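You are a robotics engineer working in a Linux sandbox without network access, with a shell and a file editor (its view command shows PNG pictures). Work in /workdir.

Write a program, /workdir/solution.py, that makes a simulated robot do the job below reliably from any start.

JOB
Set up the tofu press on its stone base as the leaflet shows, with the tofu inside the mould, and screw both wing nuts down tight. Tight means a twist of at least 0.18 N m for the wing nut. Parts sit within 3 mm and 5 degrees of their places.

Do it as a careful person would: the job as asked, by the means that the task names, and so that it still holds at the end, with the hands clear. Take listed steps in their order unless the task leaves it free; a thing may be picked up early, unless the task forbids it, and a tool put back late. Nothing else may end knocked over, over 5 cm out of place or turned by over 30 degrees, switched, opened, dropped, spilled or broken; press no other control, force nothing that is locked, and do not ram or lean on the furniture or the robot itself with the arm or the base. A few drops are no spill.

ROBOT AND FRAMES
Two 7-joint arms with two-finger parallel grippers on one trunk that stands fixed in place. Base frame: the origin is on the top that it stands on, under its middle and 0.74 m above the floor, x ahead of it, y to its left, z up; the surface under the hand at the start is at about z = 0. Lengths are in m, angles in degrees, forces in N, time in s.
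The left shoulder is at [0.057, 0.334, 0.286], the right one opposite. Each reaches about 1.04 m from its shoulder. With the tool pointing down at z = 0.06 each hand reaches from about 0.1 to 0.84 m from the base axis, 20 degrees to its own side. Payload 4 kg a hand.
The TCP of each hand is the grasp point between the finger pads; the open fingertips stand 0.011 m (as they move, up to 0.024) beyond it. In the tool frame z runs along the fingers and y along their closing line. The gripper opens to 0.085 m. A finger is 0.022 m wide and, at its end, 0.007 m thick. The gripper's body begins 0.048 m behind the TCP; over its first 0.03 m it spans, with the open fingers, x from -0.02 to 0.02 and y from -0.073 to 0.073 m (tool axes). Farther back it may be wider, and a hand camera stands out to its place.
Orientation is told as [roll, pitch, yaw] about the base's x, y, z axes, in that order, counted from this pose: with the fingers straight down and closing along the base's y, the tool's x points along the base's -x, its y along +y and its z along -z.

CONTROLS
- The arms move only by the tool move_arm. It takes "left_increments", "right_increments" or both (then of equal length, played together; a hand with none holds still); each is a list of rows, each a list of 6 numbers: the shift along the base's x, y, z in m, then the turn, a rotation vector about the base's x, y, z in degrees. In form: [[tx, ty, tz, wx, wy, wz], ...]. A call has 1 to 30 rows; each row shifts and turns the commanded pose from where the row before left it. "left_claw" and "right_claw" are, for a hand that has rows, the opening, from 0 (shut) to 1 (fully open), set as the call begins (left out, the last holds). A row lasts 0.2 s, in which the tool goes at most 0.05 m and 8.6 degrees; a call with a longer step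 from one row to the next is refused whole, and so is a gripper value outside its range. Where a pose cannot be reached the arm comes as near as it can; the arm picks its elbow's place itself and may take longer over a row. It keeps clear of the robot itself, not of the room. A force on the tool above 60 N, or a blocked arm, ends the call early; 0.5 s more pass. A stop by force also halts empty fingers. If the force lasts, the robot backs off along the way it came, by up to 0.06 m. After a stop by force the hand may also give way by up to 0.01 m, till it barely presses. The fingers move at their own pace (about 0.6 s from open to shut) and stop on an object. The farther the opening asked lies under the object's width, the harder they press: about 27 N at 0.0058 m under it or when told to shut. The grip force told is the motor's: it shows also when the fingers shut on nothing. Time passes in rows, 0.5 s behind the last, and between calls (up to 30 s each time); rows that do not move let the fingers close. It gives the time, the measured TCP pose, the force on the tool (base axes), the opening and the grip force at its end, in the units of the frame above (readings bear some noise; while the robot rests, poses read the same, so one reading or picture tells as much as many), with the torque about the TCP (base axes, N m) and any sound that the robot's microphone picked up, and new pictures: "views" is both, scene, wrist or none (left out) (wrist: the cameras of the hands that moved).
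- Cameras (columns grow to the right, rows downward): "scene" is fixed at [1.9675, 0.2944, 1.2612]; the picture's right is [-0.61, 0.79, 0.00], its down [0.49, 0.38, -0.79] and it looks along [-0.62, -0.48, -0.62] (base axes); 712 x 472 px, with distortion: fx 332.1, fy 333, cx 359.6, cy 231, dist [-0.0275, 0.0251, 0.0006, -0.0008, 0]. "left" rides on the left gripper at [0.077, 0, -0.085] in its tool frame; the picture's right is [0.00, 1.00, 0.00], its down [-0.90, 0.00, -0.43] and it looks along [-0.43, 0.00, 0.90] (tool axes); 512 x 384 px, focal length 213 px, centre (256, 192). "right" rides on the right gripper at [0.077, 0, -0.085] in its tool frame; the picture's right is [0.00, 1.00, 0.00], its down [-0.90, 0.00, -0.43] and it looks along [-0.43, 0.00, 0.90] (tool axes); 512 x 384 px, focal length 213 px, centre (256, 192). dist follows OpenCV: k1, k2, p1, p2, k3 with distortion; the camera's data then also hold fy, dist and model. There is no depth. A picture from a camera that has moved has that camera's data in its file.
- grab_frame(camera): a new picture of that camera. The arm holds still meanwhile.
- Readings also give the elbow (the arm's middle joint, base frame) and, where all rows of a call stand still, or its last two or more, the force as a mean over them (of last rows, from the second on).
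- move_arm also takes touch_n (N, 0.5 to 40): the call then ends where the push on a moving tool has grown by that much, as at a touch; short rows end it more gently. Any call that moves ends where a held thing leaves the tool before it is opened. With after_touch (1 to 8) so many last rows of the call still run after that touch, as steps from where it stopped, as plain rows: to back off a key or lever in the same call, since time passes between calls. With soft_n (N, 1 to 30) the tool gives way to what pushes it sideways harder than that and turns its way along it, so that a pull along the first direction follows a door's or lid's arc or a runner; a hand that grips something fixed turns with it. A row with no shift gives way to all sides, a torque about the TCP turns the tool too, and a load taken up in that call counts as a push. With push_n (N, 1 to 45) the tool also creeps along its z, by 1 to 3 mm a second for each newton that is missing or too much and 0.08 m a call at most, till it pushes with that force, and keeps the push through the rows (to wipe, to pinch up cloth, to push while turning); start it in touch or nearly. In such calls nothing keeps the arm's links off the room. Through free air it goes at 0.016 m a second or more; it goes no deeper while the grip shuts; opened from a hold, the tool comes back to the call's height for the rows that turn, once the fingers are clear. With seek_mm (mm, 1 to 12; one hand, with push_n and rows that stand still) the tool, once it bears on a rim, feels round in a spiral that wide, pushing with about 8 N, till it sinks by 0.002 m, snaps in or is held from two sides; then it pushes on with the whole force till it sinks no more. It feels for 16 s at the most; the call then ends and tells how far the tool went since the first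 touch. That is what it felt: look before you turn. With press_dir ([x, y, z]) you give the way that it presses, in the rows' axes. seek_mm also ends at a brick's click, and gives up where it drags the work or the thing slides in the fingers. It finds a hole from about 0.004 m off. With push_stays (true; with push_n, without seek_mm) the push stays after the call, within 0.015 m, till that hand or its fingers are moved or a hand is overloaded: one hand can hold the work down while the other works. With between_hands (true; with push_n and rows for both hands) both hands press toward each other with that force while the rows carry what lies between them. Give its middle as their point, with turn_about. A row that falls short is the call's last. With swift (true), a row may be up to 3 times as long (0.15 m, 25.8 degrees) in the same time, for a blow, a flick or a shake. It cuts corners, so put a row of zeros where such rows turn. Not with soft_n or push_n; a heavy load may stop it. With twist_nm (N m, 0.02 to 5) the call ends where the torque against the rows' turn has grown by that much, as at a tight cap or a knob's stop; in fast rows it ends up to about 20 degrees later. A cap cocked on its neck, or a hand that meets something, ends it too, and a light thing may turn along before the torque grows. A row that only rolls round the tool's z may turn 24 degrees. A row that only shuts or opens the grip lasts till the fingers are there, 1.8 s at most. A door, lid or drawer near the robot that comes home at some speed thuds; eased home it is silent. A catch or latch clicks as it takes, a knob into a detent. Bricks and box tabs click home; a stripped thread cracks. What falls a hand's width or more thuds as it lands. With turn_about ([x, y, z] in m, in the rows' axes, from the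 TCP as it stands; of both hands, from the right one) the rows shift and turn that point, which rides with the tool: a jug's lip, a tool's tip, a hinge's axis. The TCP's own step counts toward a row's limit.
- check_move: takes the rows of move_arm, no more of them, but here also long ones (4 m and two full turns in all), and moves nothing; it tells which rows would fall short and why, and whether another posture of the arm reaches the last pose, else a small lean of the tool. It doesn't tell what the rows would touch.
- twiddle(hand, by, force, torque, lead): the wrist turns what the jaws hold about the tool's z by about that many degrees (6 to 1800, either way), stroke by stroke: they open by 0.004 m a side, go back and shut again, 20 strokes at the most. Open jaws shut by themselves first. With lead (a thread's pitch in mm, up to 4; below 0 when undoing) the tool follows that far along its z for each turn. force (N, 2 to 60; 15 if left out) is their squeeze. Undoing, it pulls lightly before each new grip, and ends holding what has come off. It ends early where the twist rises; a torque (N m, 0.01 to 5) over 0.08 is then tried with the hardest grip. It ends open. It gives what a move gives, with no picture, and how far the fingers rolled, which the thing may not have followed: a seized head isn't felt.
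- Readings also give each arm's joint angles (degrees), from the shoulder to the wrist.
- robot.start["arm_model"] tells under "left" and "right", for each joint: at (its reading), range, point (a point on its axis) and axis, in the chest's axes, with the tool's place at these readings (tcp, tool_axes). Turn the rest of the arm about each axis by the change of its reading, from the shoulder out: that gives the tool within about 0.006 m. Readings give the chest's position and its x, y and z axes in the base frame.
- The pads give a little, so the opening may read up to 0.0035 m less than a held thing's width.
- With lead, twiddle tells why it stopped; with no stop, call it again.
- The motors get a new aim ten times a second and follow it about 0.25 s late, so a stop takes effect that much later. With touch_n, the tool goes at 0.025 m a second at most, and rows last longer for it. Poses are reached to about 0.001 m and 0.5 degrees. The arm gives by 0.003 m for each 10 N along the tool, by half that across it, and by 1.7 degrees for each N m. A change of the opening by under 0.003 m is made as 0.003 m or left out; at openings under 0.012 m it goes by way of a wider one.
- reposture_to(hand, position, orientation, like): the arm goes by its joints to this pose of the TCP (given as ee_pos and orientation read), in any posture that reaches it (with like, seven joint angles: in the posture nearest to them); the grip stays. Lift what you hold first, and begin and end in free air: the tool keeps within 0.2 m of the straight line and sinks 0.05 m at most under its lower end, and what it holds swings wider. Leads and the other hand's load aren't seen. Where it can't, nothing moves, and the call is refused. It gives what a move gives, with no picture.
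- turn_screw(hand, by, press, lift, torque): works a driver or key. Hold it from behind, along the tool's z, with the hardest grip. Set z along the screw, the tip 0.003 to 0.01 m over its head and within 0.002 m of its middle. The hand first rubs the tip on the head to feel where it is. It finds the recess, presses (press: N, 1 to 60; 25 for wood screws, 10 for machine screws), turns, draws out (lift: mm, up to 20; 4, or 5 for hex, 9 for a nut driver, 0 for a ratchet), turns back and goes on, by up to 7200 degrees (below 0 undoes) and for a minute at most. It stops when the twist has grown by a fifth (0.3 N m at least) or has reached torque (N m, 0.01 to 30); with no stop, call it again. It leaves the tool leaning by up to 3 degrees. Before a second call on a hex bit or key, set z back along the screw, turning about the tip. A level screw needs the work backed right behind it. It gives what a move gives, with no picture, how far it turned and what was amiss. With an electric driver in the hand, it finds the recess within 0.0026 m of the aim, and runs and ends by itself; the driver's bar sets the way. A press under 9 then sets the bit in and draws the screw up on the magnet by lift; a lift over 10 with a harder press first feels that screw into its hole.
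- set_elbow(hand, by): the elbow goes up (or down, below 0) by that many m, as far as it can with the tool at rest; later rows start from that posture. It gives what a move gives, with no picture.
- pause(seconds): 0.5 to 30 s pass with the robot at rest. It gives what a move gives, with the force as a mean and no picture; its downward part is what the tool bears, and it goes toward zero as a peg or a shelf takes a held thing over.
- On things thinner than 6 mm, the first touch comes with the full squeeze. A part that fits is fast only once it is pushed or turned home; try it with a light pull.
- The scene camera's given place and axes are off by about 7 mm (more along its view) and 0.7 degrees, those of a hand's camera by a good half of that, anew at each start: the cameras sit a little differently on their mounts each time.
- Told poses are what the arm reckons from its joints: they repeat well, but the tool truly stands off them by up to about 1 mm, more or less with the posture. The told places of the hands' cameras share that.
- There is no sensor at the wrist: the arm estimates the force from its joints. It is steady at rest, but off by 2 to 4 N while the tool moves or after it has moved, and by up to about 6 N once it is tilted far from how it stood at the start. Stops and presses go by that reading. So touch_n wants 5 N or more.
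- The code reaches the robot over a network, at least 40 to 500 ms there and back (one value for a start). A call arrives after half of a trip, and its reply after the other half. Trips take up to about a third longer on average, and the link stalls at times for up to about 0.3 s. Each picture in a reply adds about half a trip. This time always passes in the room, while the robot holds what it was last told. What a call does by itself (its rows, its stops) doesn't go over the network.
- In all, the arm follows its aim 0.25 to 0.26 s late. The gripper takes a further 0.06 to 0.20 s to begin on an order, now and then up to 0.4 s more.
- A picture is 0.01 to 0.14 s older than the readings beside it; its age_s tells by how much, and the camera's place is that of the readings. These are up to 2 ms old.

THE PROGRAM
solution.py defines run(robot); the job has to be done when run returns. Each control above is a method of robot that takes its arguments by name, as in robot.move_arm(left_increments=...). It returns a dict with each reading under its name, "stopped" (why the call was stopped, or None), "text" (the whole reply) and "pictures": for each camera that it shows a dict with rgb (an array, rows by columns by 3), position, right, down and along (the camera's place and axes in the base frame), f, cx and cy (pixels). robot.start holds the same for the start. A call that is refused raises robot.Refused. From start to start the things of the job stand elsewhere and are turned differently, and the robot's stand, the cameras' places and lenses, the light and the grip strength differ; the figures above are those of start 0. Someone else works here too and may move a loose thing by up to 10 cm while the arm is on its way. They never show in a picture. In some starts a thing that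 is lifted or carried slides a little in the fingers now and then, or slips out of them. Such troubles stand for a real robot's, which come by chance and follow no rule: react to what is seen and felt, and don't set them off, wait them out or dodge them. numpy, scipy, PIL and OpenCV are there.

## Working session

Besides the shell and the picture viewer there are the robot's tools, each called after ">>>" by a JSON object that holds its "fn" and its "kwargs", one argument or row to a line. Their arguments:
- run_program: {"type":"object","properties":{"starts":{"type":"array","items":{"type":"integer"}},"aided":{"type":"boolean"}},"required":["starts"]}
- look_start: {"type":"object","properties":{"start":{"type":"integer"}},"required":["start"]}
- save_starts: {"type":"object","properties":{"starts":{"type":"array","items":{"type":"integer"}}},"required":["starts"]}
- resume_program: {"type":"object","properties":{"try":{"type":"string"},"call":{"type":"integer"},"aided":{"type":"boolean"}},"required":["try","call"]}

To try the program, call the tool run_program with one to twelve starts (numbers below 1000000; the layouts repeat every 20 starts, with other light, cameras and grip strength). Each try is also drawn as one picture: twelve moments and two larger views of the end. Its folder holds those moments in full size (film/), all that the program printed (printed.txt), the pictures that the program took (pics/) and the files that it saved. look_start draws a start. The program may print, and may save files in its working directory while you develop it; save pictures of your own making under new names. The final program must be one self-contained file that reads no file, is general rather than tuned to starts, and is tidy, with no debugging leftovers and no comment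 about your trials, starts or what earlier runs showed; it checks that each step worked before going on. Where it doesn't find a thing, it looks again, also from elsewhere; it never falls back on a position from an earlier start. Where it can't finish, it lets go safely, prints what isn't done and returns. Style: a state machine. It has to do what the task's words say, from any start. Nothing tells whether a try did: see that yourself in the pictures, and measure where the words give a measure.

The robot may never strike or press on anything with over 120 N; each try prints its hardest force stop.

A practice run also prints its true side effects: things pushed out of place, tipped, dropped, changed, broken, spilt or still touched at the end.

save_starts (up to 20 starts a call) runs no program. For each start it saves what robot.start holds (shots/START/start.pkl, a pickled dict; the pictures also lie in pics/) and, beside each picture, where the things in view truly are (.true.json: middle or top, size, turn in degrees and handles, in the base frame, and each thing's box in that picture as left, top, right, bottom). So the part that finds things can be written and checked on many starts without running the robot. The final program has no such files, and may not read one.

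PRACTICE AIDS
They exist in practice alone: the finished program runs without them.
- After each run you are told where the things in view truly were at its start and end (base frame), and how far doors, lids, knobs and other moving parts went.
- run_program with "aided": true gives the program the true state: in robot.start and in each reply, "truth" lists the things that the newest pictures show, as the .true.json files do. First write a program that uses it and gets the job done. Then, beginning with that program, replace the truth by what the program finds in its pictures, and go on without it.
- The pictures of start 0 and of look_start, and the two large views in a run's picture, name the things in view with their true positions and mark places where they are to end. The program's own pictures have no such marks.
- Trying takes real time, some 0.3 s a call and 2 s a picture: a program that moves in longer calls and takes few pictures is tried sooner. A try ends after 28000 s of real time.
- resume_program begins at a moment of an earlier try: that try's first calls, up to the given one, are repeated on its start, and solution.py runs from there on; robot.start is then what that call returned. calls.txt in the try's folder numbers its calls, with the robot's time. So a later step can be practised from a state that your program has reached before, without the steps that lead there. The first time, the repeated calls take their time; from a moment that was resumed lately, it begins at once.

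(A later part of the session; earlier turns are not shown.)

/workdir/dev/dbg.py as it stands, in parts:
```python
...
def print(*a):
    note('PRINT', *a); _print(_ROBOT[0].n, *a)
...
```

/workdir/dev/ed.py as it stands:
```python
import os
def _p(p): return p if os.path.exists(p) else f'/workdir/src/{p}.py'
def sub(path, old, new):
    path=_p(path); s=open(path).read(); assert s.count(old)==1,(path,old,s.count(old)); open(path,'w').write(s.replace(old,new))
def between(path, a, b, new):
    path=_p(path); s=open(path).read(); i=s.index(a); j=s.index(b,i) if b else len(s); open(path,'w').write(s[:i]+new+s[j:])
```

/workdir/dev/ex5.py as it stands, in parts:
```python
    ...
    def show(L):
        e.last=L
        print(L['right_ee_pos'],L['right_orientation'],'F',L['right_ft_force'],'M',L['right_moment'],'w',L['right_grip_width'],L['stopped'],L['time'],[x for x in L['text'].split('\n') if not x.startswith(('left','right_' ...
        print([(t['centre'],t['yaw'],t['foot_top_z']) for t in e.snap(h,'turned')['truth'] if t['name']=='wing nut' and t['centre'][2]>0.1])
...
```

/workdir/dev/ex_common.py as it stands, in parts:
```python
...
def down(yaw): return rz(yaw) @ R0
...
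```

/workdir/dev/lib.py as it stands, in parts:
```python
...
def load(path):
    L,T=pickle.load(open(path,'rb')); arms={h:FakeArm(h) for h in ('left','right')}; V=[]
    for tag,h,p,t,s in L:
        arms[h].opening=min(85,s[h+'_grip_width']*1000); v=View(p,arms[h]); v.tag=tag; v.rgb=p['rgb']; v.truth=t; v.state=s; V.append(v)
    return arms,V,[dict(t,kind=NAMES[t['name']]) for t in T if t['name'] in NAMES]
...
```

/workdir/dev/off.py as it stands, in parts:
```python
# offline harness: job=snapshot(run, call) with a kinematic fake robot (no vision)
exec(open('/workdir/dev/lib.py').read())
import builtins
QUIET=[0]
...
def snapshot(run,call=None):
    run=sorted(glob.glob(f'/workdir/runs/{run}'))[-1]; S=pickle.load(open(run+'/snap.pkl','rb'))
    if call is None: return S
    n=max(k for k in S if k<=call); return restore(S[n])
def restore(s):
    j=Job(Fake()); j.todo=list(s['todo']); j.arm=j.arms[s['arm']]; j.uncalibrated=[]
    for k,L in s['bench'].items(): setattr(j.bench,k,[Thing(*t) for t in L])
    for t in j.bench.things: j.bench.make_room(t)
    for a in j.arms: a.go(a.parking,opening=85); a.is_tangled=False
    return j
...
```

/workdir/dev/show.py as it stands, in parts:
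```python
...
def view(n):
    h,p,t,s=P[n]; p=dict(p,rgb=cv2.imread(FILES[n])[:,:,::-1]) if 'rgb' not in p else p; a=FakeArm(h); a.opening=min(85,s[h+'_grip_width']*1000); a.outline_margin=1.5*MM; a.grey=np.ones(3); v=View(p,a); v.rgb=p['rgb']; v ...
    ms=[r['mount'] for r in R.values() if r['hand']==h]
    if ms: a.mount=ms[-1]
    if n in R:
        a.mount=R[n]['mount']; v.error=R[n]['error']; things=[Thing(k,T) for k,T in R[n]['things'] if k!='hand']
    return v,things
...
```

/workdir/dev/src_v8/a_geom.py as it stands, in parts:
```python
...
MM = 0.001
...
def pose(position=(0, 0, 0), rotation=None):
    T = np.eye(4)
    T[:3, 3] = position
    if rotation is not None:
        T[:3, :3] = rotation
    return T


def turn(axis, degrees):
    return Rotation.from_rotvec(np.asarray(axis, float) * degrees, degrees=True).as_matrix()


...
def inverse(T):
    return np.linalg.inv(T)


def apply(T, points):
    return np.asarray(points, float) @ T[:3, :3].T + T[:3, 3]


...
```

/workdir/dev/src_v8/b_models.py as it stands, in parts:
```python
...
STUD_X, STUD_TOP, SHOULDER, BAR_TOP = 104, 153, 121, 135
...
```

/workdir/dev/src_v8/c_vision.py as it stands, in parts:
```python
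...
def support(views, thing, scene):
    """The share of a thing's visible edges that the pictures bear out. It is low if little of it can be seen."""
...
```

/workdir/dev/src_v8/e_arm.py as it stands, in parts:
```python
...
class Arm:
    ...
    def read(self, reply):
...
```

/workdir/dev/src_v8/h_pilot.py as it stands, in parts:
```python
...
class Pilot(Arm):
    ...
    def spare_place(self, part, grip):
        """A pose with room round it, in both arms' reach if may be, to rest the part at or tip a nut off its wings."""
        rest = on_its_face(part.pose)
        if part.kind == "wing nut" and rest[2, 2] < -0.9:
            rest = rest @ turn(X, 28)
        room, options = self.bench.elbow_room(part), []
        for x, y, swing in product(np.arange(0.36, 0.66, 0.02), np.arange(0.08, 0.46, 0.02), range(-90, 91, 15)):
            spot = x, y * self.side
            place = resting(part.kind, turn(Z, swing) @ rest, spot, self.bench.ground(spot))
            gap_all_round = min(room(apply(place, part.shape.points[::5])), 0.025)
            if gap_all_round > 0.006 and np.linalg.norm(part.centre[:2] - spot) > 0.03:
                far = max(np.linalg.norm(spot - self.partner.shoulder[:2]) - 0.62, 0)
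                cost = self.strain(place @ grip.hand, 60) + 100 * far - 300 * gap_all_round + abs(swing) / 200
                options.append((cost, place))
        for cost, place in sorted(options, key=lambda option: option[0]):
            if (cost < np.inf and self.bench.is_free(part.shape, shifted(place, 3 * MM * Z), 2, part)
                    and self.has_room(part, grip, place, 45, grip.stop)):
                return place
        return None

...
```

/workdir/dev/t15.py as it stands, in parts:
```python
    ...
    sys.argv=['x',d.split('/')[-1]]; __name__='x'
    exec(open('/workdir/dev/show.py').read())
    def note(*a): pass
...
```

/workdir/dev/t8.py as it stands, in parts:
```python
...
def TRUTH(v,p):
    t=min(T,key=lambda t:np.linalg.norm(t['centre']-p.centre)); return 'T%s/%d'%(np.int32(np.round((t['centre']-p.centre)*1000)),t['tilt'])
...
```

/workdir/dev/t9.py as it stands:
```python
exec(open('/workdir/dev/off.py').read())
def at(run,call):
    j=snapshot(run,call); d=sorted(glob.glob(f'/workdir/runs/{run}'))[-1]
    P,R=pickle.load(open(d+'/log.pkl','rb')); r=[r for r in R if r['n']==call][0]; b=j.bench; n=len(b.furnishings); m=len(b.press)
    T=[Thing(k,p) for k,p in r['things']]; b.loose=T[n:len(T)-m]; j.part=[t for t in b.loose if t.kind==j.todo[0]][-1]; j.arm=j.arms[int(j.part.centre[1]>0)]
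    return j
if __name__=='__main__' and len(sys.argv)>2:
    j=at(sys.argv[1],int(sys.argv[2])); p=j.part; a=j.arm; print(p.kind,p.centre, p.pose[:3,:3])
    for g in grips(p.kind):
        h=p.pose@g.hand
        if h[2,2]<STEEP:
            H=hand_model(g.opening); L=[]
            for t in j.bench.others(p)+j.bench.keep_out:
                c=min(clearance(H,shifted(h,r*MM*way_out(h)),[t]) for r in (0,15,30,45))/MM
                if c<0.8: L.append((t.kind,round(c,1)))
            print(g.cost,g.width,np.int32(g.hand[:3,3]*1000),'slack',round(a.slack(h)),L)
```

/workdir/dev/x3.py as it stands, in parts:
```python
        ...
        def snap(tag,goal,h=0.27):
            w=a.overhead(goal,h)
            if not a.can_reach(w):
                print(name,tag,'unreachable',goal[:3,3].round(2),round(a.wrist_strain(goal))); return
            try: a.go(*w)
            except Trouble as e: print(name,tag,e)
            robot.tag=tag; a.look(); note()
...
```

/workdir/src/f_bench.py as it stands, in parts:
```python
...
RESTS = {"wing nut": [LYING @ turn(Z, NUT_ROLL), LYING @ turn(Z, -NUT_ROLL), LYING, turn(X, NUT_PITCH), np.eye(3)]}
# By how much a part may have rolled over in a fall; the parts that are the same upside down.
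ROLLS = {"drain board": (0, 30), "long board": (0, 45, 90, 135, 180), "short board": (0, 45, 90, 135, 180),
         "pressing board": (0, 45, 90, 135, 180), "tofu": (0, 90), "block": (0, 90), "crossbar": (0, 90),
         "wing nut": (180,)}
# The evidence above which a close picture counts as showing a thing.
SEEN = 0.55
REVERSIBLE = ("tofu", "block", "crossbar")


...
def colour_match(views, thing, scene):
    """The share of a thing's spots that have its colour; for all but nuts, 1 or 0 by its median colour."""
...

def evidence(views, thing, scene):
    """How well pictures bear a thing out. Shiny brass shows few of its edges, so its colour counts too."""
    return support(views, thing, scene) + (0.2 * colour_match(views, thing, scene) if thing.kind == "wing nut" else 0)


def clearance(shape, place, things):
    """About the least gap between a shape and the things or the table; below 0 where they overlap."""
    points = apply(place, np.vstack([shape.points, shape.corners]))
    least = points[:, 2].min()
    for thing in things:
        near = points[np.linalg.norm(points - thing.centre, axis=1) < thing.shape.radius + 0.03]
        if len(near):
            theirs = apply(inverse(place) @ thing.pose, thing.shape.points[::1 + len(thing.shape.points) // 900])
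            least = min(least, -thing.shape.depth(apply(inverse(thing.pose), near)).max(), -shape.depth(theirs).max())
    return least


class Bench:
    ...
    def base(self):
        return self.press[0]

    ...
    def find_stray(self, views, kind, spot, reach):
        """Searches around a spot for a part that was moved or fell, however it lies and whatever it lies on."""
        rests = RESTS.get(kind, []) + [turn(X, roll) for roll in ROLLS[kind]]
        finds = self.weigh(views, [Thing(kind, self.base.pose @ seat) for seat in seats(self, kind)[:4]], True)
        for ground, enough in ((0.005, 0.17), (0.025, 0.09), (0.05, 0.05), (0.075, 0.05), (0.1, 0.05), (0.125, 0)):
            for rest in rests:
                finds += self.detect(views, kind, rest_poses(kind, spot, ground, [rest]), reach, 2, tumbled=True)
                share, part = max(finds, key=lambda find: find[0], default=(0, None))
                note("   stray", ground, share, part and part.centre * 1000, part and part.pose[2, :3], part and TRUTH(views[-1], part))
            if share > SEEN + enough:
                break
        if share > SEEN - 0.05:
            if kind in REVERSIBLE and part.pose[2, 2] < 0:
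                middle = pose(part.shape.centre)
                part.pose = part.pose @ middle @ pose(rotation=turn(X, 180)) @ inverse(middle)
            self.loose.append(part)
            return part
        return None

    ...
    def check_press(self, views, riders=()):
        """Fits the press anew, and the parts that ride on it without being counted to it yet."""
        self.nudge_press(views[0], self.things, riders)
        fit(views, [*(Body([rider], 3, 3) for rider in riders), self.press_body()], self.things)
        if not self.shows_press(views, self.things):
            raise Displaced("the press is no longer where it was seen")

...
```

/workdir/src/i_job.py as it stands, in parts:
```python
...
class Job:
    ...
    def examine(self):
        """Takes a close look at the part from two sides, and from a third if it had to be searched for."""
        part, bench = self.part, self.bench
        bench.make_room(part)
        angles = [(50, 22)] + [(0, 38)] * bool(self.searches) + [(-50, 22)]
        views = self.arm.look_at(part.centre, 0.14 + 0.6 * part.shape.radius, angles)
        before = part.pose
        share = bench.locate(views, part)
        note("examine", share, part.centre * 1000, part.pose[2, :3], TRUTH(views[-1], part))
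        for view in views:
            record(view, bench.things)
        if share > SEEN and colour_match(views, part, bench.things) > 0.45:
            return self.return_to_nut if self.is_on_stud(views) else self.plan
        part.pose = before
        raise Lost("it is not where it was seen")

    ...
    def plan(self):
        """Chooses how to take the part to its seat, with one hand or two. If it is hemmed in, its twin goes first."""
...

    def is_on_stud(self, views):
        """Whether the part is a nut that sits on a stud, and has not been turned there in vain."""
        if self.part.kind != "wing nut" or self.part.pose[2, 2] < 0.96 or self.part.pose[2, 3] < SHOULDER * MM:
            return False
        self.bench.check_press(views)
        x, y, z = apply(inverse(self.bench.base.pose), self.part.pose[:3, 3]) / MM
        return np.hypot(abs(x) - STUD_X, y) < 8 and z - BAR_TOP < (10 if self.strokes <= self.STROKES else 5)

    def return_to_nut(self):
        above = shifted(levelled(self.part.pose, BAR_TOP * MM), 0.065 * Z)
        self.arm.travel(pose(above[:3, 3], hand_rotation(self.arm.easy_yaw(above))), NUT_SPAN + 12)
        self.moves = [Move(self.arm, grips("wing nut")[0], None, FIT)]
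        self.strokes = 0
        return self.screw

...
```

```bash
cd /workdir; python - <<'E'
exec(open('/workdir/dev/ed.py').read())
between('src/f_bench.py','''def evidence(''','''def clearance(''','''def is_on_stud(thing, base):
    """Whether a thing is a nut that stands upright on one of the base's studs."""
    x, y, z = apply(inverse(base.pose), thing.pose[:3, 3]) / MM
    is_upright_nut = thing.kind == "wing nut" and thing.pose[2, 2] > 0.96
    return is_upright_nut and np.hypot(abs(x) - STUD_X, y) < 8 and SHOULDER < z < BAR_TOP + 10


def evidence(views, thing, scene):
    """How well pictures bear a thing out. Shiny brass shows few edges, so its colour counts too, most on a stud."""
    if thing.kind != "wing nut":
        return support(views, thing, scene)
    weight = 0.5 if any(is_on_stud(thing, base) for base in scene if base.kind == "base") else 0.3
    return support(views, thing, scene) + weight * colour_match(views, thing, scene)


''')
between('src/i_job.py','''    def is_on_stud(''','''    def return_to_nut(''','''    def is_ready_to_screw(self, views):
        """Whether the part is a nut that sits on a stud, and has not been turned there in vain."""
        if self.part.kind == "wing nut" and self.part.pose[2, 3] > SHOULDER * MM:
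            self.bench.check_press(views)
        has_sunk = self.part.pose[2, 3] < (BAR_TOP + 5) * MM
        return is_on_stud(self.part, self.bench.base) and (has_sunk or self.strokes <= self.STROKES)

''')
sub('src/i_job.py','''        if share > SEEN and colour_match(views, part, bench.things) > 0.45:
            return self.return_to_nut if self.is_on_stud(views) else self.plan''','''        if share > SEEN - 0.02 * min(self.searches, 4) and colour_match(views, part, bench.things) > 0.45:
            return self.return_to_nut if self.is_ready_to_screw(views) else self.plan''')
E
./build.sh; ./n 055_start91 183 420 "$(cat X)|stray|stroke|slides|twists|watch|check|pried|fits" | cut -c1-150 | head -30
```

```text
unused local likely_slides score
unused local likely_slides score
 183 DROPPED long board 9 19 [460.69 214.41 176.43]
 183 PRINT long board: dropped on purpose
 185 look_nearby long board
 203 examine 0.65 [452.14 225.95 40.65] [0.17 -0.07 -0.98] T[1 1 1]/10
 212 examine 0.85 [489.5 329.19 34.03] [0. 0.02 1.] T[0 1 1]/0
 212 plan [('left', 'fit', 0, 46, [479, 95, 29])]
 219 pick 0.87 [0.57 0.1 0.06] 9.90 28.40 [0. -2. -0.5] T[1 0 1]/0
 225 spot [447 -43 153] [0.08 0.89 -0.46]
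 276 INSPECT long board 0.77 [0.52 -0.1 -0.15] [0.24 -0.17 0.18] T[0 0 1]/0
 282 examine 0.65 [452.32 226.1 40.68] [0.17 -0.07 -0.98] T[1 1 1]/10
 282 plan [('left', 'put down', (8.0), 37, [360, 120, 60])]
 289 pick 0.86 [-0.08 -0.11 0.5] 9.90 29.30 [-0.4 -2.5 -0.9] T[1 1 1]/10
 293 put_down long board
 302 examine 0.72 [360.51 120.58 28.88] [0. -0.01 -1.] T[0 0 1]/0
 302 plan [('left', 'put down', (8.0), 58, [420, 160, 60])]
 309 pick 0.77 [0.1 -0.55 0.13] 9.90 28.80 [0.2 -0.1 -0.7] T[1 0 1]/0
 313 put_down long board
 322 examine 0.73 [420.09 160.77 28.22] [-0. -0.01 -1.] T[0 0 2]/0
 322 plan [('left', 'put down', (8.0), 54, [380, 140, 60])]
 329 pick 0.79 [-0.14 -0.65 0.24] 9.90 29.10 [0.3 -1.3 -0.7] T[1 0 2]/0
 333 put_down long board
 342 examine 0.75 [380.98 138.74 28.52] [-0. -0.01 -1.] T[1 0 1]/0
 342 plan [('left', 'put down', (8.0), 58, [420, 160, 60])]
 349 pick 0.75 [-0.19 -0.1 1.09] 9.90 28.90 [0.3 -0.6 -1.4] T[2 0 2]/0
 353 put_down long board
 362 examine 0.73 [420.3 160.12 28.58] [0. -0.01 -1.] T[1 1 1]/0
 362 nudge long board
 374 examine 0.67 [386.37 140.01 28.64] [-0. -0.01 -1.] T[1 1 1]/0
 374 nudge long board
 386 examine 0.28 [383.98 145.63 28.4] [-0.01 0.02 -1.] T[-8 20 -23]/90
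```

```bash
cd /workdir; python - <<'E'
exec(open('/workdir/dev/ed.py').read())
sub('src/h_pilot.py','''        if part.kind == "wing nut" and rest[2, 2] < -0.9:''','''        if rest[2, 2] < -0.9:''')
sub('src/h_pilot.py','''"""A pose with room round it, in both arms' reach if may be, to rest the part at or tip a nut off its wings."""''','''"""A pose to rest the part at, with room round it and in both arms' reach; tipped, if it is upside down."""''')
E
./build.sh dbg; cat > /tmp/t.py <<'E'
import sys; sys.argv=['x']
exec(open('/workdir/dev/t9.py').read())
for call in (282,302,322):
    j=at('055_start91',call); j.shifts=1; t=time.time(); QUIET[0]=1; st=j.plan(); QUIET[0]=0
    print(call,st.__name__,[(m.arm.name,m.purpose,m.grip.cost,np.int32((j.bench.base.pose@m.goal)[:3,3]*1000),(j.bench.base.pose@m.goal)[2,:3]) for m in j.moves],'%.0fs'%(time.time()-t))
E
python /tmp/t.py; ./s 055 | cut -c1-150 | grep ==; grep -ah " pick " runs/055_start80/notes.txt | grep -a T | cut -c1-100 | sed -E 's/ +/ /g' | head -8; cp -r src dev/src_v9
```

```text
282 pick [('left', 'put down', np.float64(8.0), array([371, 131,  55], dtype=int32), array([-0.  , -0.47, -0.88]))] 5s
302 pick [('left', 'put down', np.float64(8.0), array([378, 166,  55], dtype=int32), array([-0.  , -0.47, -0.88]))] 5s
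322 pick [('left', 'put down', np.float64(8.0), array([378, 166,  55], dtype=int32), array([-0.  , -0.47, -0.88]))] 6s
== 055_start80 11 insp, 6 chk, 2 unt, 2 rise, 4 slid, 0 nudge, blocked: cross:7 wingn:11 wingn:12  1 fin
== 055_start83 11 insp, 6 chk, 3 unt, 4 rise, 3 slid, 0 nudge, blocked:  1 fin
== 055_start85 11 insp, 0 chk, 1 unt, 1 rise, 2 slid, 0 nudge, blocked:  1 fin
== 055_start88 11 insp, 4 chk, 2 unt, 2 rise, 5 slid, 0 nudge, blocked: wingn:10  1 fin
== 055_start90 11 insp, 3 chk, 0 unt, 0 rise, 2 slid, 0 nudge, blocked: short:27 cross:8 cross:8 wingn:9  1 fin
== 055_start91 11 insp, 8 chk, 1 unt, 1 rise, 1 slid, 2 nudge, blocked: cross:8 cross:8  1 fin
 75 pick 0.83 [ 0.04 -0.67 -0.17] 14.10 31.50 [-0.5 -1.1 0. ] T[-1 2 1]/0
 134 pick 0.85 [0.54 0.07 1.14] 46.80 2.60 [ 0. -0.1 3. ] T[-1 2 1]/0
 181 pick 0.85 [-0.33 0.84 0.34] 9.90 31.30 [-1.6 0.9 0.8] T[-2 1 1]/0
 214 pick 0.80 [-0.01 0.14 -0.01] 60.00 31.60 [1.6 0.7 0.1] T[-2 1 1]/91
 225 pick 0.73 [ 0.1 -0.02 -0.13] 9.90 32.20 [-1.7 -1. 0.8] T[-1 1 3]/27
 306 pick 0.83 [ 0.3 -0.15 0.32] 9.90 32.00 [ 1.3 -0.9 -1.1] T[-2 1 1]/0
 376 pick 0.71 [ 0.05 -0.18 -0.38] 9.90 32.10 [-0.2 0.1 0.7] T[-1 -1 -1]/0
 461 pick 0.78 [-0.51 0.14 0.32] 9.90 32.00 [1.1 0.7 1.6] T[-2 -1 1]/0
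```

```bash
cd /workdir; ./d 13 "'drain board','block','short board','wing nut'"
```

```text
(no output)
```

>>> {"fn": "run_program", "kwargs": {
  "starts": [92,93,95,96,99],
  "aided": true
}}

```text
start 92: the program ran to its end; ended at 3120 s after 1359 calls; force stops 0; side effects: none; picture: runs/056_start92/film.png
truly, at the start (base frame, m): stone press base middle [0.58, -0.03, 0.076], turned 38.0 degrees; drain board middle [0.61, -0.321, 0.019], turned 92.0 degrees; block of tofu middle [0.499, -0.374, 0.023], turned 92.0 degrees; pressing board middle [0.409, -0.346, 0.024], turned -94.0 degrees; round pressure block middle [0.493, -0.254, 0.023], turned 92.0 degrees; press crossbar middle [0.525, 0.35, 0.02], turned -180.0 degrees; long mould board middle [0.54, 0.23, 0.035], turned 90.0 degrees; short mould board middle [0.64, 0.23, 0.035], turned 90.0 degrees; long mould board middle [0.49, 0.23, 0.035], turned 90.0 degrees; short mould board middle [0.59, 0.23, 0.035], turned 90.0 degrees; wing nut middle [0.325, -0.33, 0.009], turned 67.0 degrees; wing nut middle [0.32, 0.262, 0.009], turned 139.0 degrees; tofu press leaflet middle [0.24, -0.03, 0.133], turned 90.0 degrees; tofu tray middle [0.53, -0.323, 0.007], turned 92.0 degrees; mould board tray middle [0.525, 0.265, 0.009], turned 90.0 degrees
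truly, at the end (base frame, m): stone press base middle [0.58, -0.03, 0.076], turned 37.0 degrees; drain board middle [0.579, -0.03, 0.036], turned 37.0 degrees; pressing board middle [0.58, -0.03, 0.093], turned -143.0 degrees; round pressure block middle [0.58, -0.03, 0.102], turned 106.0 degrees; press crossbar middle [0.58, -0.029, 0.127], turned -143.0 degrees; long mould board middle [0.559, -0.003, 0.06], turned 37.0 degrees; short mould board middle [0.536, -0.063, 0.06], turned -53.0 degrees; long mould board middle [0.6, -0.057, 0.06], turned 37.0 degrees; short mould board middle [0.623, 0.003, 0.06], turned 127.0 degrees; wing nut middle [0.663, 0.034, 0.146], turned 44.0 degrees; wing nut middle [0.497, -0.093, 0.146], turned 61.0 degrees; patchwork cloth middle [0.32, 0.533, 0.024], its own corners [[0.317, 0.545, 0.006], [0.35, 0.649, 0.006], [0.291, 0.497, 0.031], [0.352, 0.48, 0.014]], 15% lying open; flat bamboo basket middle [0.345, 0.545, 0.018], turned 90.0 degrees; tofu tray middle [0.53, -0.323, 0.007], turned 92.0 degrees; mould board tray middle [0.525, 0.265, 0.009], turned 90.0 degrees
74 drain board: it was moved as the fingers came
95 drain board: dropped on purpose
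226 long board: the left hand did not reach its goal (stopped in row 11 (left hand): the held thing left the tool; the commanded pose is now the measured one)
257 long board: the left hand did not reach its goal (stopped in row 12 (left hand): the held thing left the tool; the commanded pose is now the measured one)
442 short board: dropped on purpose
561 short board: the left hand did not reach its goal (stopped in row 4 (left hand): the held thing left the tool; the commanded pose is now the measured one)
737 block: dropped on purpose
942 wing nut: dropped on purpose
973 wing nut: the left hand did not reach its goal (stopped in row 1 (left hand): the held thing left the tool; the commanded pose is now the measured one)
1004 wing nut: the left hand did not reach its goal (stopped in row 16 (left hand): the held thing left the tool; the commanded pose is now the measured one)
1359 The press is set up and both nuts are tight.

start 93: the program ran to its end; ended at 2172 s after 1086 calls; force stops 0; side effects: none; picture: runs/056_start93/film.png
truly, at the start (base frame, m): stone press base middle [0.532, 0.034, 0.076], turned -12.0 degrees; drain board middle [0.605, -0.225, 0.019], turned 90.0 degrees; block of tofu middle [0.493, -0.275, 0.023], turned 90.0 degrees; pressing board middle [0.412, -0.275, 0.024], turned 90.0 degrees; round pressure block middle [0.49, -0.155, 0.023], turned 90.0 degrees; press crossbar middle [0.535, 0.44, 0.02], turned -1.0 degrees; long mould board middle [0.54, 0.33, 0.035], turned 90.0 degrees; short mould board middle [0.64, 0.33, 0.035], turned 90.0 degrees; long mould board middle [0.49, 0.33, 0.035], turned 90.0 degrees; short mould board middle [0.59, 0.33, 0.035], turned 90.0 degrees; wing nut middle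 [0.307, -0.191, 0.009], turned -88.0 degrees; wing nut middle [0.427, 0.306, 0.014], turned -169.0 degrees; tofu tray middle [0.525, -0.225, 0.007], turned 90.0 degrees; mould board tray middle [0.525, 0.365, 0.009], turned 90.0 degrees; tofu press leaflet middle [0.244, 0.069, 0.133], turned 90.0 degrees
truly, at the end (base frame, m): stone press base middle [0.532, 0.034, 0.076], turned -12.0 degrees; drain board middle [0.532, 0.034, 0.036], turned -13.0 degrees; pressing board middle [0.533, 0.034, 0.093], turned 168.0 degrees; round pressure block middle [0.533, 0.034, 0.102], turned 92.0 degrees; press crossbar middle [0.533, 0.034, 0.127], turned -13.0 degrees; long mould board middle [0.539, 0.067, 0.06], turned 168.0 degrees; short mould board middle [0.585, 0.022, 0.06], turned 77.0 degrees; long mould board middle [0.524, 0.001, 0.06], turned 167.0 degrees; short mould board middle [0.478, 0.046, 0.06], turned 77.0 degrees; wing nut middle [0.634, 0.012, 0.146], turned -131.0 degrees; wing nut middle [0.431, 0.057, 0.146], turned 168.0 degrees; patchwork cloth middle [0.321, 0.633, 0.024], its own corners [[0.318, 0.645, 0.006], [0.35, 0.749, 0.006], [0.291, 0.596, 0.031], [0.352, 0.58, 0.014]], 15% lying open; mould board tray middle [0.525, 0.365, 0.009], turned 90.0 degrees; flat bamboo basket middle [0.345, 0.645, 0.018], turned 90.0 degrees; tofu tray middle [0.525, -0.225, 0.007], turned 90.0 degrees
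83 drain board: dropped on purpose
345 short board: dropped on purpose
569 block: dropped on purpose
753 wing nut: dropped on purpose
1086 The press is set up and both nuts are tight.

start 95: the program ran to its end; ended at 1370 s after 659 calls; force stops 0; side effects: none; picture: runs/056_start95/film.png
truly, at the start (base frame, m): stone press base middle [0.496, -0.025, 0.076], turned -150.0 degrees; drain board middle [0.563, -0.315, 0.019], turned 95.0 degrees; block of tofu middle [0.456, -0.376, 0.023], turned 95.0 degrees; pressing board middle [0.376, -0.383, 0.024], turned 95.0 degrees; round pressure block middle [0.442, -0.256, 0.023], turned 95.0 degrees; press crossbar middle [0.477, 0.356, 0.02], turned 179.0 degrees; long mould board middle [0.49, 0.236, 0.035], turned 89.0 degrees; short mould board middle [0.59, 0.234, 0.035], turned 89.0 degrees; long mould board middle [0.44, 0.236, 0.035], turned 89.0 degrees; short mould board middle [0.54, 0.235, 0.035], turned 89.0 degrees; wing nut middle [0.269, -0.324, 0.009], turned 148.0 degrees; wing nut middle [0.346, 0.17, 0.014], turned 37.0 degrees; mould board tray middle [0.475, 0.271, 0.009], turned 89.0 degrees; tofu press leaflet middle [0.192, -0.03, 0.133], turned 92.0 degrees; tofu tray middle [0.483, -0.323, 0.007], turned 95.0 degrees
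truly, at the end (base frame, m): stone press base middle [0.496, -0.025, 0.076], turned -150.0 degrees; drain board middle [0.496, -0.026, 0.036], turned 31.0 degrees; block of tofu middle [0.496, -0.025, 0.056], turned -150.0 degrees; pressing board middle [0.439, -0.379, 0.024], turned 92.0 degrees; round pressure block middle [0.442, -0.256, 0.023], turned 95.0 degrees; press crossbar middle [0.477, 0.356, 0.02], turned 179.0 degrees; long mould board middle [0.513, -0.055, 0.06], turned -149.0 degrees; short mould board middle [0.449, -0.055, 0.06], turned 121.0 degrees; long mould board middle [0.479, 0.003, 0.06], turned -149.0 degrees; short mould board middle [0.469, 0.102, 0.053], turned -72.0 degrees; wing nut middle [0.269, -0.324, 0.009], turned 148.0 degrees; wing nut middle [0.343, 0.169, 0.014], turned 37.0 degrees; patchwork cloth middle [0.271, 0.533, 0.024], its own corners [[0.268, 0.545, 0.006], [0.3, 0.649, 0.006], [0.241, 0.496, 0.031], [0.302, 0.48, 0.014]], 15% lying open; flat bamboo basket middle [0.295, 0.545, 0.018], turned 90.0 degrees; tofu tray middle [0.483, -0.323, 0.007], turned 95.0 degrees; mould board tray middle [0.475, 0.271, 0.009], turned 89.0 degrees
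79 drain board: dropped on purpose
355 short board: dropped on purpose
386 short board: it is nowhere to be seen
476 short board: it is not where it was seen
504 short board: it is not where it was seen
523 short board: it is not where it was seen
541 short board: it is not where it was seen
571 short board: it is not where it was seen
600 short board: it is not where it was seen
619 short board: it is not where it was seen
638 short board: it is not where it was seen
657 short board: it is not where it was seen
659 Not done: short board, pressing board, block, crossbar, wing nut, wing nut.

start 96: the program ran to its end; ended at 1687 s after 886 calls; force stops 0; side effects: tofu block on the floor; picture: runs/056_start96/film.png
truly, at the start (base frame, m): stone press base middle [0.467, 0.01, 0.076], turned -156.0 degrees; drain board middle [0.567, -0.27, 0.019], turned 91.0 degrees; block of tofu middle [0.456, -0.321, 0.023], turned 91.0 degrees; pressing board middle [0.375, -0.323, 0.024], turned 91.0 degrees; round pressure block middle [0.451, -0.202, 0.023], turned 91.0 degrees; press crossbar middle [0.494, 0.41, 0.02], turned -15.0 degrees; long mould board middle [0.49, 0.28, 0.035], turned 90.0 degrees; short mould board middle [0.59, 0.28, 0.035], turned 90.0 degrees; long mould board middle [0.44, 0.28, 0.035], turned 90.0 degrees; short mould board middle [0.54, 0.28, 0.035], turned 90.0 degrees; wing nut middle [0.343, -0.218, 0.014], turned -180.0 degrees; wing nut middle [0.358, 0.304, 0.014], turned -104.0 degrees; mould board tray middle [0.475, 0.315, 0.009], turned 90.0 degrees; tofu tray middle [0.487, -0.271, 0.007], turned 91.0 degrees; tofu press leaflet middle [0.192, 0.02, 0.133], turned 88.0 degrees
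truly, at the end (base frame, m): stone press base middle [0.467, 0.01, 0.076], turned -156.0 degrees; drain board middle [0.467, 0.009, 0.036], turned 24.0 degrees; pressing board middle [0.467, 0.009, 0.093], turned 24.0 degrees; press crossbar middle [0.494, 0.41, 0.02], turned -15.0 degrees; long mould board middle [0.48, -0.022, 0.06], turned -156.0 degrees; short mould board middle [0.516, 0.031, 0.06], turned 114.0 degrees; long mould board middle [0.453, 0.04, 0.06], turned -156.0 degrees; short mould board middle [0.417, -0.014, 0.06], turned -66.0 degrees; wing nut middle [0.343, -0.218, 0.014], turned -180.0 degrees; wing nut middle [0.357, 0.301, 0.014], turned -104.0 degrees; patchwork cloth middle [0.27, 0.583, 0.024], its own corners [[0.267, 0.595, 0.006], [0.3, 0.699, 0.006], [0.241, 0.546, 0.031], [0.302, 0.53, 0.014]], 15% lying open; flat bamboo basket middle [0.295, 0.595, 0.018], turned 90.0 degrees; mould board tray middle [0.475, 0.315, 0.009], turned 90.0 degrees; tofu tray middle [0.487, -0.271, 0.007], turned 91.0 degrees
79 drain board: dropped on purpose
218 long board: it slipped out of the fingers
377 short board: dropped on purpose
409 short board: the left hand did not reach its goal (stopped in row 6 (left hand): the held thing left the tool; the commanded pose is now the measured one)
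664 block: dropped on purpose
695 block: it is nowhere to be seen
726 block: it is not where it was seen
757 block: it is not where it was seen
779 block: it is not where it was seen
799 block: it is not where it was seen
826 block: it is not where it was seen
855 block: it is not where it was seen
884 block: it is not where it was seen
886 Not done: block, crossbar, wing nut, wing nut.

start 99: the program ran to its end; ended at 2436 s after 1106 calls; force stops 0; side effects: none; picture: runs/056_start99/film.png
truly, at the start (base frame, m): stone press base middle [0.512, 0.018, 0.076], turned -61.0 degrees; drain board middle [0.624, -0.289, 0.019], turned 88.0 degrees; block of tofu middle [0.511, -0.335, 0.023], turned 88.0 degrees; pressing board middle [0.303, -0.262, 0.019], turned 60.0 degrees; round pressure block middle [0.433, -0.353, 0.023], turned -3.0 degrees; press crossbar middle [0.525, 0.4, 0.02], turned -180.0 degrees; long mould board middle [0.54, 0.28, 0.035], turned 90.0 degrees; short mould board middle [0.64, 0.28, 0.035], turned 90.0 degrees; long mould board middle [0.49, 0.28, 0.035], turned 90.0 degrees; short mould board middle [0.59, 0.28, 0.035], turned 90.0 degrees; wing nut middle [0.463, -0.211, 0.014], turned 70.0 degrees; wing nut middle [0.414, 0.34, 0.014], turned 90.0 degrees; tofu press leaflet middle [0.248, 0.022, 0.133], turned 92.0 degrees; tofu tray middle [0.544, -0.286, 0.007], turned 88.0 degrees; mould board tray middle [0.525, 0.315, 0.009], turned 90.0 degrees
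truly, at the end (base frame, m): stone press base middle [0.512, 0.019, 0.076], turned -61.0 degrees; drain board middle [0.512, 0.019, 0.036], turned 118.0 degrees; pressing board middle [0.513, 0.019, 0.093], turned -61.0 degrees; round pressure block middle [0.512, 0.019, 0.102], turned -99.0 degrees; press crossbar middle [0.512, 0.019, 0.127], turned 119.0 degrees; long mould board middle [0.483, 0.003, 0.06], turned 119.0 degrees; short mould board middle [0.486, 0.067, 0.06], turned 28.0 degrees; long mould board middle [0.543, 0.035, 0.06], turned 119.0 degrees; short mould board middle [0.54, -0.029, 0.06], turned 28.0 degrees; wing nut middle [0.462, 0.11, 0.146], turned 21.0 degrees; wing nut middle [0.563, -0.073, 0.146], turned -60.0 degrees; patchwork cloth middle [0.32, 0.583, 0.024], its own corners [[0.317, 0.595, 0.006], [0.35, 0.699, 0.006], [0.291, 0.547, 0.031], [0.352, 0.53, 0.014]], 15% lying open; flat bamboo basket middle [0.345, 0.595, 0.018], turned 90.0 degrees; mould board tray middle [0.525, 0.315, 0.009], turned 90.0 degrees; tofu tray middle [0.544, -0.286, 0.007], turned 88.0 degrees
81 drain board: dropped on purpose
345 short board: dropped on purpose
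566 block: dropped on purpose
759 wing nut: dropped on purpose
1106 The press is set up and both nuts are tight.
```

```bash
cd /workdir; ./n 056_start95 355 520 "$(cat X)|stroke|slides|twists|watch|check|pried|fits" | cut -c1-130 | awk '!s[$4 $5 $6 $7 $8]++' | head -30; S=1.35 python dev/show.py 056_start95 360p 363p 366p >/dev/null
```

```text
 355 DROPPED short board 14 22 [473.97 43.96 185.68]
 355 PRINT short board: dropped on purpose
 357 look_nearby short board
 366 stray 0.01 0.32 [540.28 4.57 57.31] [0.01 -0.05 1.] T[-71 97 -4]/90
 366 stray 0.01 0.40 [593.25 169.03 12.04] [-0.02 0.99 -0.15] T[-3 65 23]/0
 375 stray 0.01 0.23 [449.61 -52.45 57.91] [0.04 -0.06 1.] T[19 154 -5]/90
 375 stray 0.01 0.29 [361.95 354.78 28.52] [0. 0.73 0.68] T[228 -121 6]/0
 375 stray 0.01 0.38 [616.68 193.89 43.84] [-0.01 0.37 -0.93] T[-27 40 -9]/0
 375 stray 0.05 0.39 [588.74 209.35 93.9] [-0.02 0.01 1.] T[1 25 -59]/0
 375 stray 0.05 0.43 [589.21 236.3 93.] [-0. -0.01 -1.] T[1 -2 -58]/0
 375 short board [] 
 386 stray 0.01 0.40 [542.74 2.83 58.15] [0.02 -0.01 1.] T[-74 99 -5]/90
 386 stray 0.05 0.42 [504.37 -196.76 88.14] [-0.03 0.15 0.99] T[-35 299 -35]/90
 386 stray 0.07 0.43 [484.17 -40.88 75.5] [-0.03 1. -0.08] T[-15 143 -22]/90
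 386 PRINT short board: it is nowhere to be seen
 397 examine 0.70 [588.65 234.23 34.35] [0. -0. 1.] T[1 0 1]/0
 397 plan [('left', 'fit', 4, 68, [447, -53, 28])]
 404 pick 0.99 [0.03 0.08 -0.15] 10.10 27.20 [0.5 -0.6 0.9] T[1 -1 1]/0
 410 spot [416 -192 166] [0.08 0.89 -0.46]
 461 INSPECT short board 0.79 [-1.11 -1. 0.17] [-0.51 0.49 0.] T[1 -1 1]/0
 470 stray 0.01 0.16 [542.4 1.73 54.87] [0.02 -0.02 1.] T[-93 -57 5]/0
 470 stray 0.01 0.33 [492.51 129.23 26.12] [-0.03 0.78 0.63] T[-24 -27 27]/90
 470 stray 0.01 0.53 [532.85 424.79 27.06] [0.01 0.93 -0.36] T[-64 -323 26]/90
 470 stray 0.03 0.53 [532.82 425.72 24.83] [0.01 0.94 -0.35] T[-64 -324 28]/90
 476 examine 0.35 [540.62 430.2 9.98] [0.01 1. -0.02] T[-72 -328 43]/90
 476 PRINT short board: it is not where it was seen
 485 stray 0.01 0.36 [661.81 388.3 31.64] [0.29 -0.33 0.9] T[-193 -286 21]/90
 485 stray 0.03 0.43 [534.41 389.16 48.51] [-0.01 0.5 -0.87] T[-65 -287 4]/90
 485 stray 0.12 0.47 [552.97 357.68 172.1] [0.38 -0.23 -0.89] T[-84 -256 -119]/90
 495 stray 0.01 0.16 [542.65 5.42 55.68] [0.02 0.01 1.] T[-94 -60 4]/0
```

View /workdir/v/s.png

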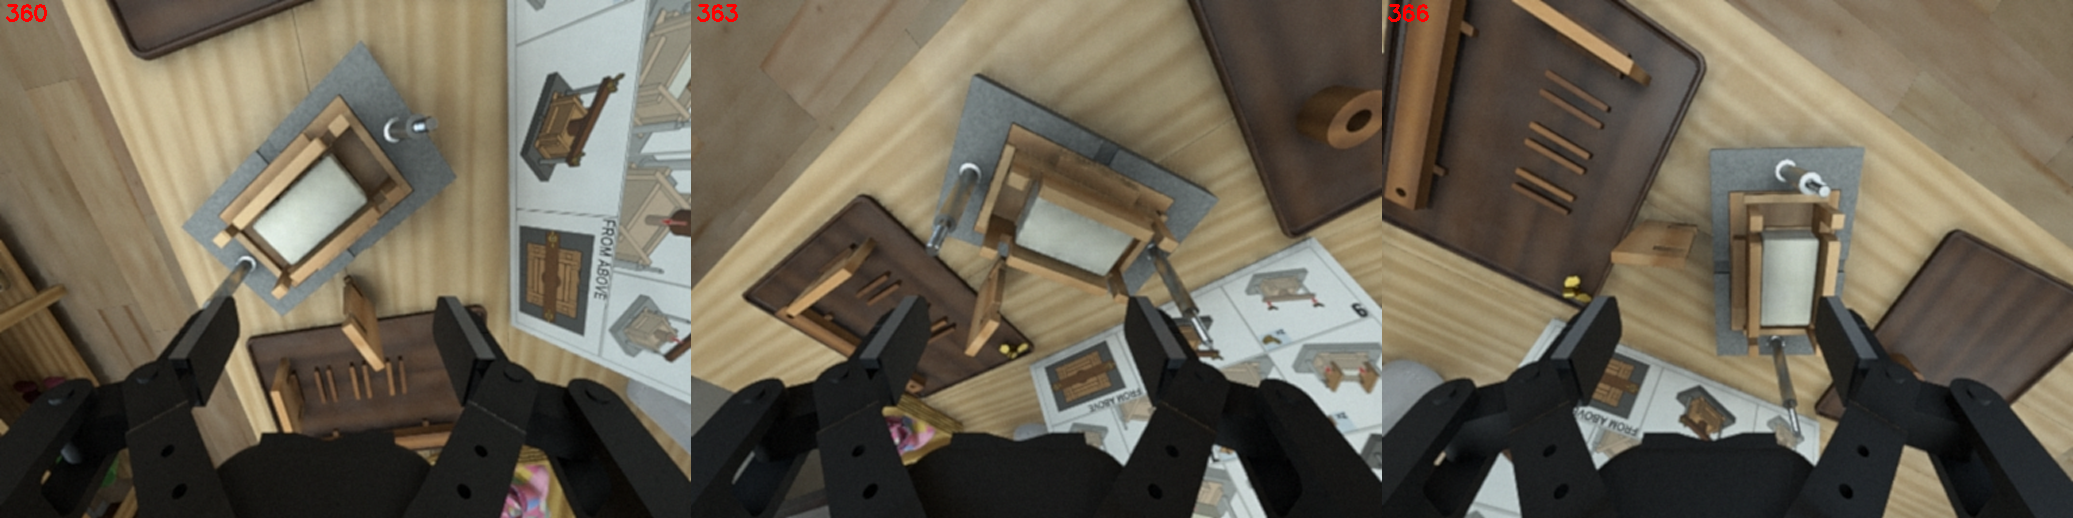

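```bash
cd /workdir; python - <<'E'
exec(open('/workdir/dev/ed.py').read())
sub('src/f_bench.py','''        rests = RESTS.get(kind, []) + [turn(X, roll) for roll in ROLLS[kind]]
''','''        rests = RESTS.get(kind, []) + [turn(X, roll) for roll in ROLLS[kind]] + [turn(Y, 90)] * (kind in MAY_UPEND)
''')
sub('src/f_bench.py','''# By how much a part may have rolled over in a fall; the parts that are the same upside down.
''','''# By how much a part may have rolled over in a fall, which may land on an end, and which are the same upside down.
''')
sub('src/f_bench.py','''# The evidence above which a close picture counts as showing a thing.
SEEN = 0.55
REVERSIBLE = ("tofu", "block", "crossbar")
''','''MAY_UPEND = ("long board", "short board", "pressing board", "tofu")
REVERSIBLE = ("tofu", "block", "crossbar")
# The evidence above which a close picture counts as showing a thing.
SEEN = 0.55
''')
E
cat > /tmp/t.py <<'E'
import sys; args=['056_start95','360','363','366']; sys.argv=['x',args[0]]; __name__='x'
exec(open('/workdir/dev/show.py').read())
S=pickle.load(open(run+'/snap.pkl','rb')); s=S[max(k for k in S if k<=400 and k>366)]; kind=s['todo'][0]
V=[view(int(k))[0] for k in args[1:]]
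for v in V: v.arm.grey=s['arms'][int(v.arm.name=='left')][1]
exec(open('/workdir/dev/off.py').read().replace("exec(open('/workdir/dev/lib.py').read())",''))
j=restore(s); TRUTH=lambda *a:''; QUIET[0]=1
p=j.bench.find_stray(V,kind,np.array([.474,.044,0]),0.14); print(p.centre,p.pose[2,:3],evidence(V,p,j.bench.things))
j.part=p; j.arm=j.arms[1]; j.shifts=1; st=j.plan(); print(st.__name__,[(m.arm.name,m.purpose,m.grip.cost) for m in j.moves])
E
python /tmp/t.py; ./n 056_start92 60 300 "$(cat X)|stroke|stray|twists|watch|check|pried|fits" | cut -c1-140 | head -24
```

```text
[0.47 0.1  0.05] [-1.    0.    0.01] 0.6467816940501898
pick [('left', 'pass on', np.float64(8.0)), ('right', 'fit', 5)]
 66 examine 0.84 [608.85 -319.96 18.05] [0. 0. 1.] T[1 -1 1]/0
 66 plan [('right', 'fit', 0.0, 60, [580, -29, 20])]
 73 pick 0.84 [0.42 -0.11 0.32] 14.00 20.90 [-0.1 -0.5 1.7] T[2 -1 1]/0
 74 PRINT drain board: it was moved as the fingers came
 82 examine 0.87 [608.21 -289.45 18.14] [0. 0. 1.] T[1 -1 1]/0
 82 plan [('right', 'fit', 0.0, 56, [580, -29, 20])]
 89 pick 0.80 [0.66 -0.12 -0.03] 14.00 20.80 [0.7 -1.5 0.9] T[1 0 1]/0
 95 DROPPED drain board 14 28 [628.05 -159.03 221.84]
 95 PRINT drain board: dropped on purpose
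 97 look_nearby drain board
 115 examine 0.82 [602.42 -183.24 31.59] [0.08 0.13 0.99] T[2 -1 1]/9
 115 plan [('right', 'fit', 0.0, 60, [580, -29, 20])]
 122 pick 0.80 [0.28 0.14 0.31] 14.00 21.00 [1. -1.2 1.8] T[2 0 1]/9
 129 spot [502 105 262] [0.28 -0.49 -0.82]
 157 INSPECT drain board 0.79 [-0.73 -0.13 -0.34] [0. -0.08 -0.11] T[2 0 1]/0
 163 examine 0.95 [498.35 -373.42 21.84] [-0.01 0.01 1.] T[1 -1 1]/0
 163 plan [('right', 'fit', 0, 73, [578, -29, 37])]
 174 pick 0.87 [0.06 0.27 0.53] 46.50 2.80 [1. 0.1 3.1] T[1 -1 1]/0
 182 spot [524 60 185] [0.37 -0.65 -0.66]
 207 INSPECT tofu 0.82 [0.55 0.34 0.02] [0.48 -0.26 -0.64] T[2 0 1]/0
 215 examine 0.79 [539.8 230.06 33.28] [0. 0. 1.] T[0 0 2]/0
 215 plan [('left', 'fit', 0, 27, [598, -57, 29])]
 222 pick 0.88 [0.83 0.44 0.93] 10.10 21.00 [1.2 -1.3 -0.1] T[0 0 2]/0
 226 stop: stopped in row 11 (left hand): the held thing left the tool; the commanded pose is now the measured one
```

```bash
cd /workdir && ./build.sh && wc solution.py && cat build.sh && ls
```

```text
unused local likely_slides score
unused local likely_slides score
  2078  12717 105265 solution.py
#!/bin/sh
# ./build.sh dbg -> with notes and logs ; ./build.sh -> clean final program
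cd /workdir
if [ "$1" = dbg ]; then cat src/*.py $2 dev/dbg.py > solution.py; else python dev/strip.py; fi
python -c "import solution"
X
build.sh
d
dev
n
pics
runs
s
shots
solution.py
src
start0
v
```

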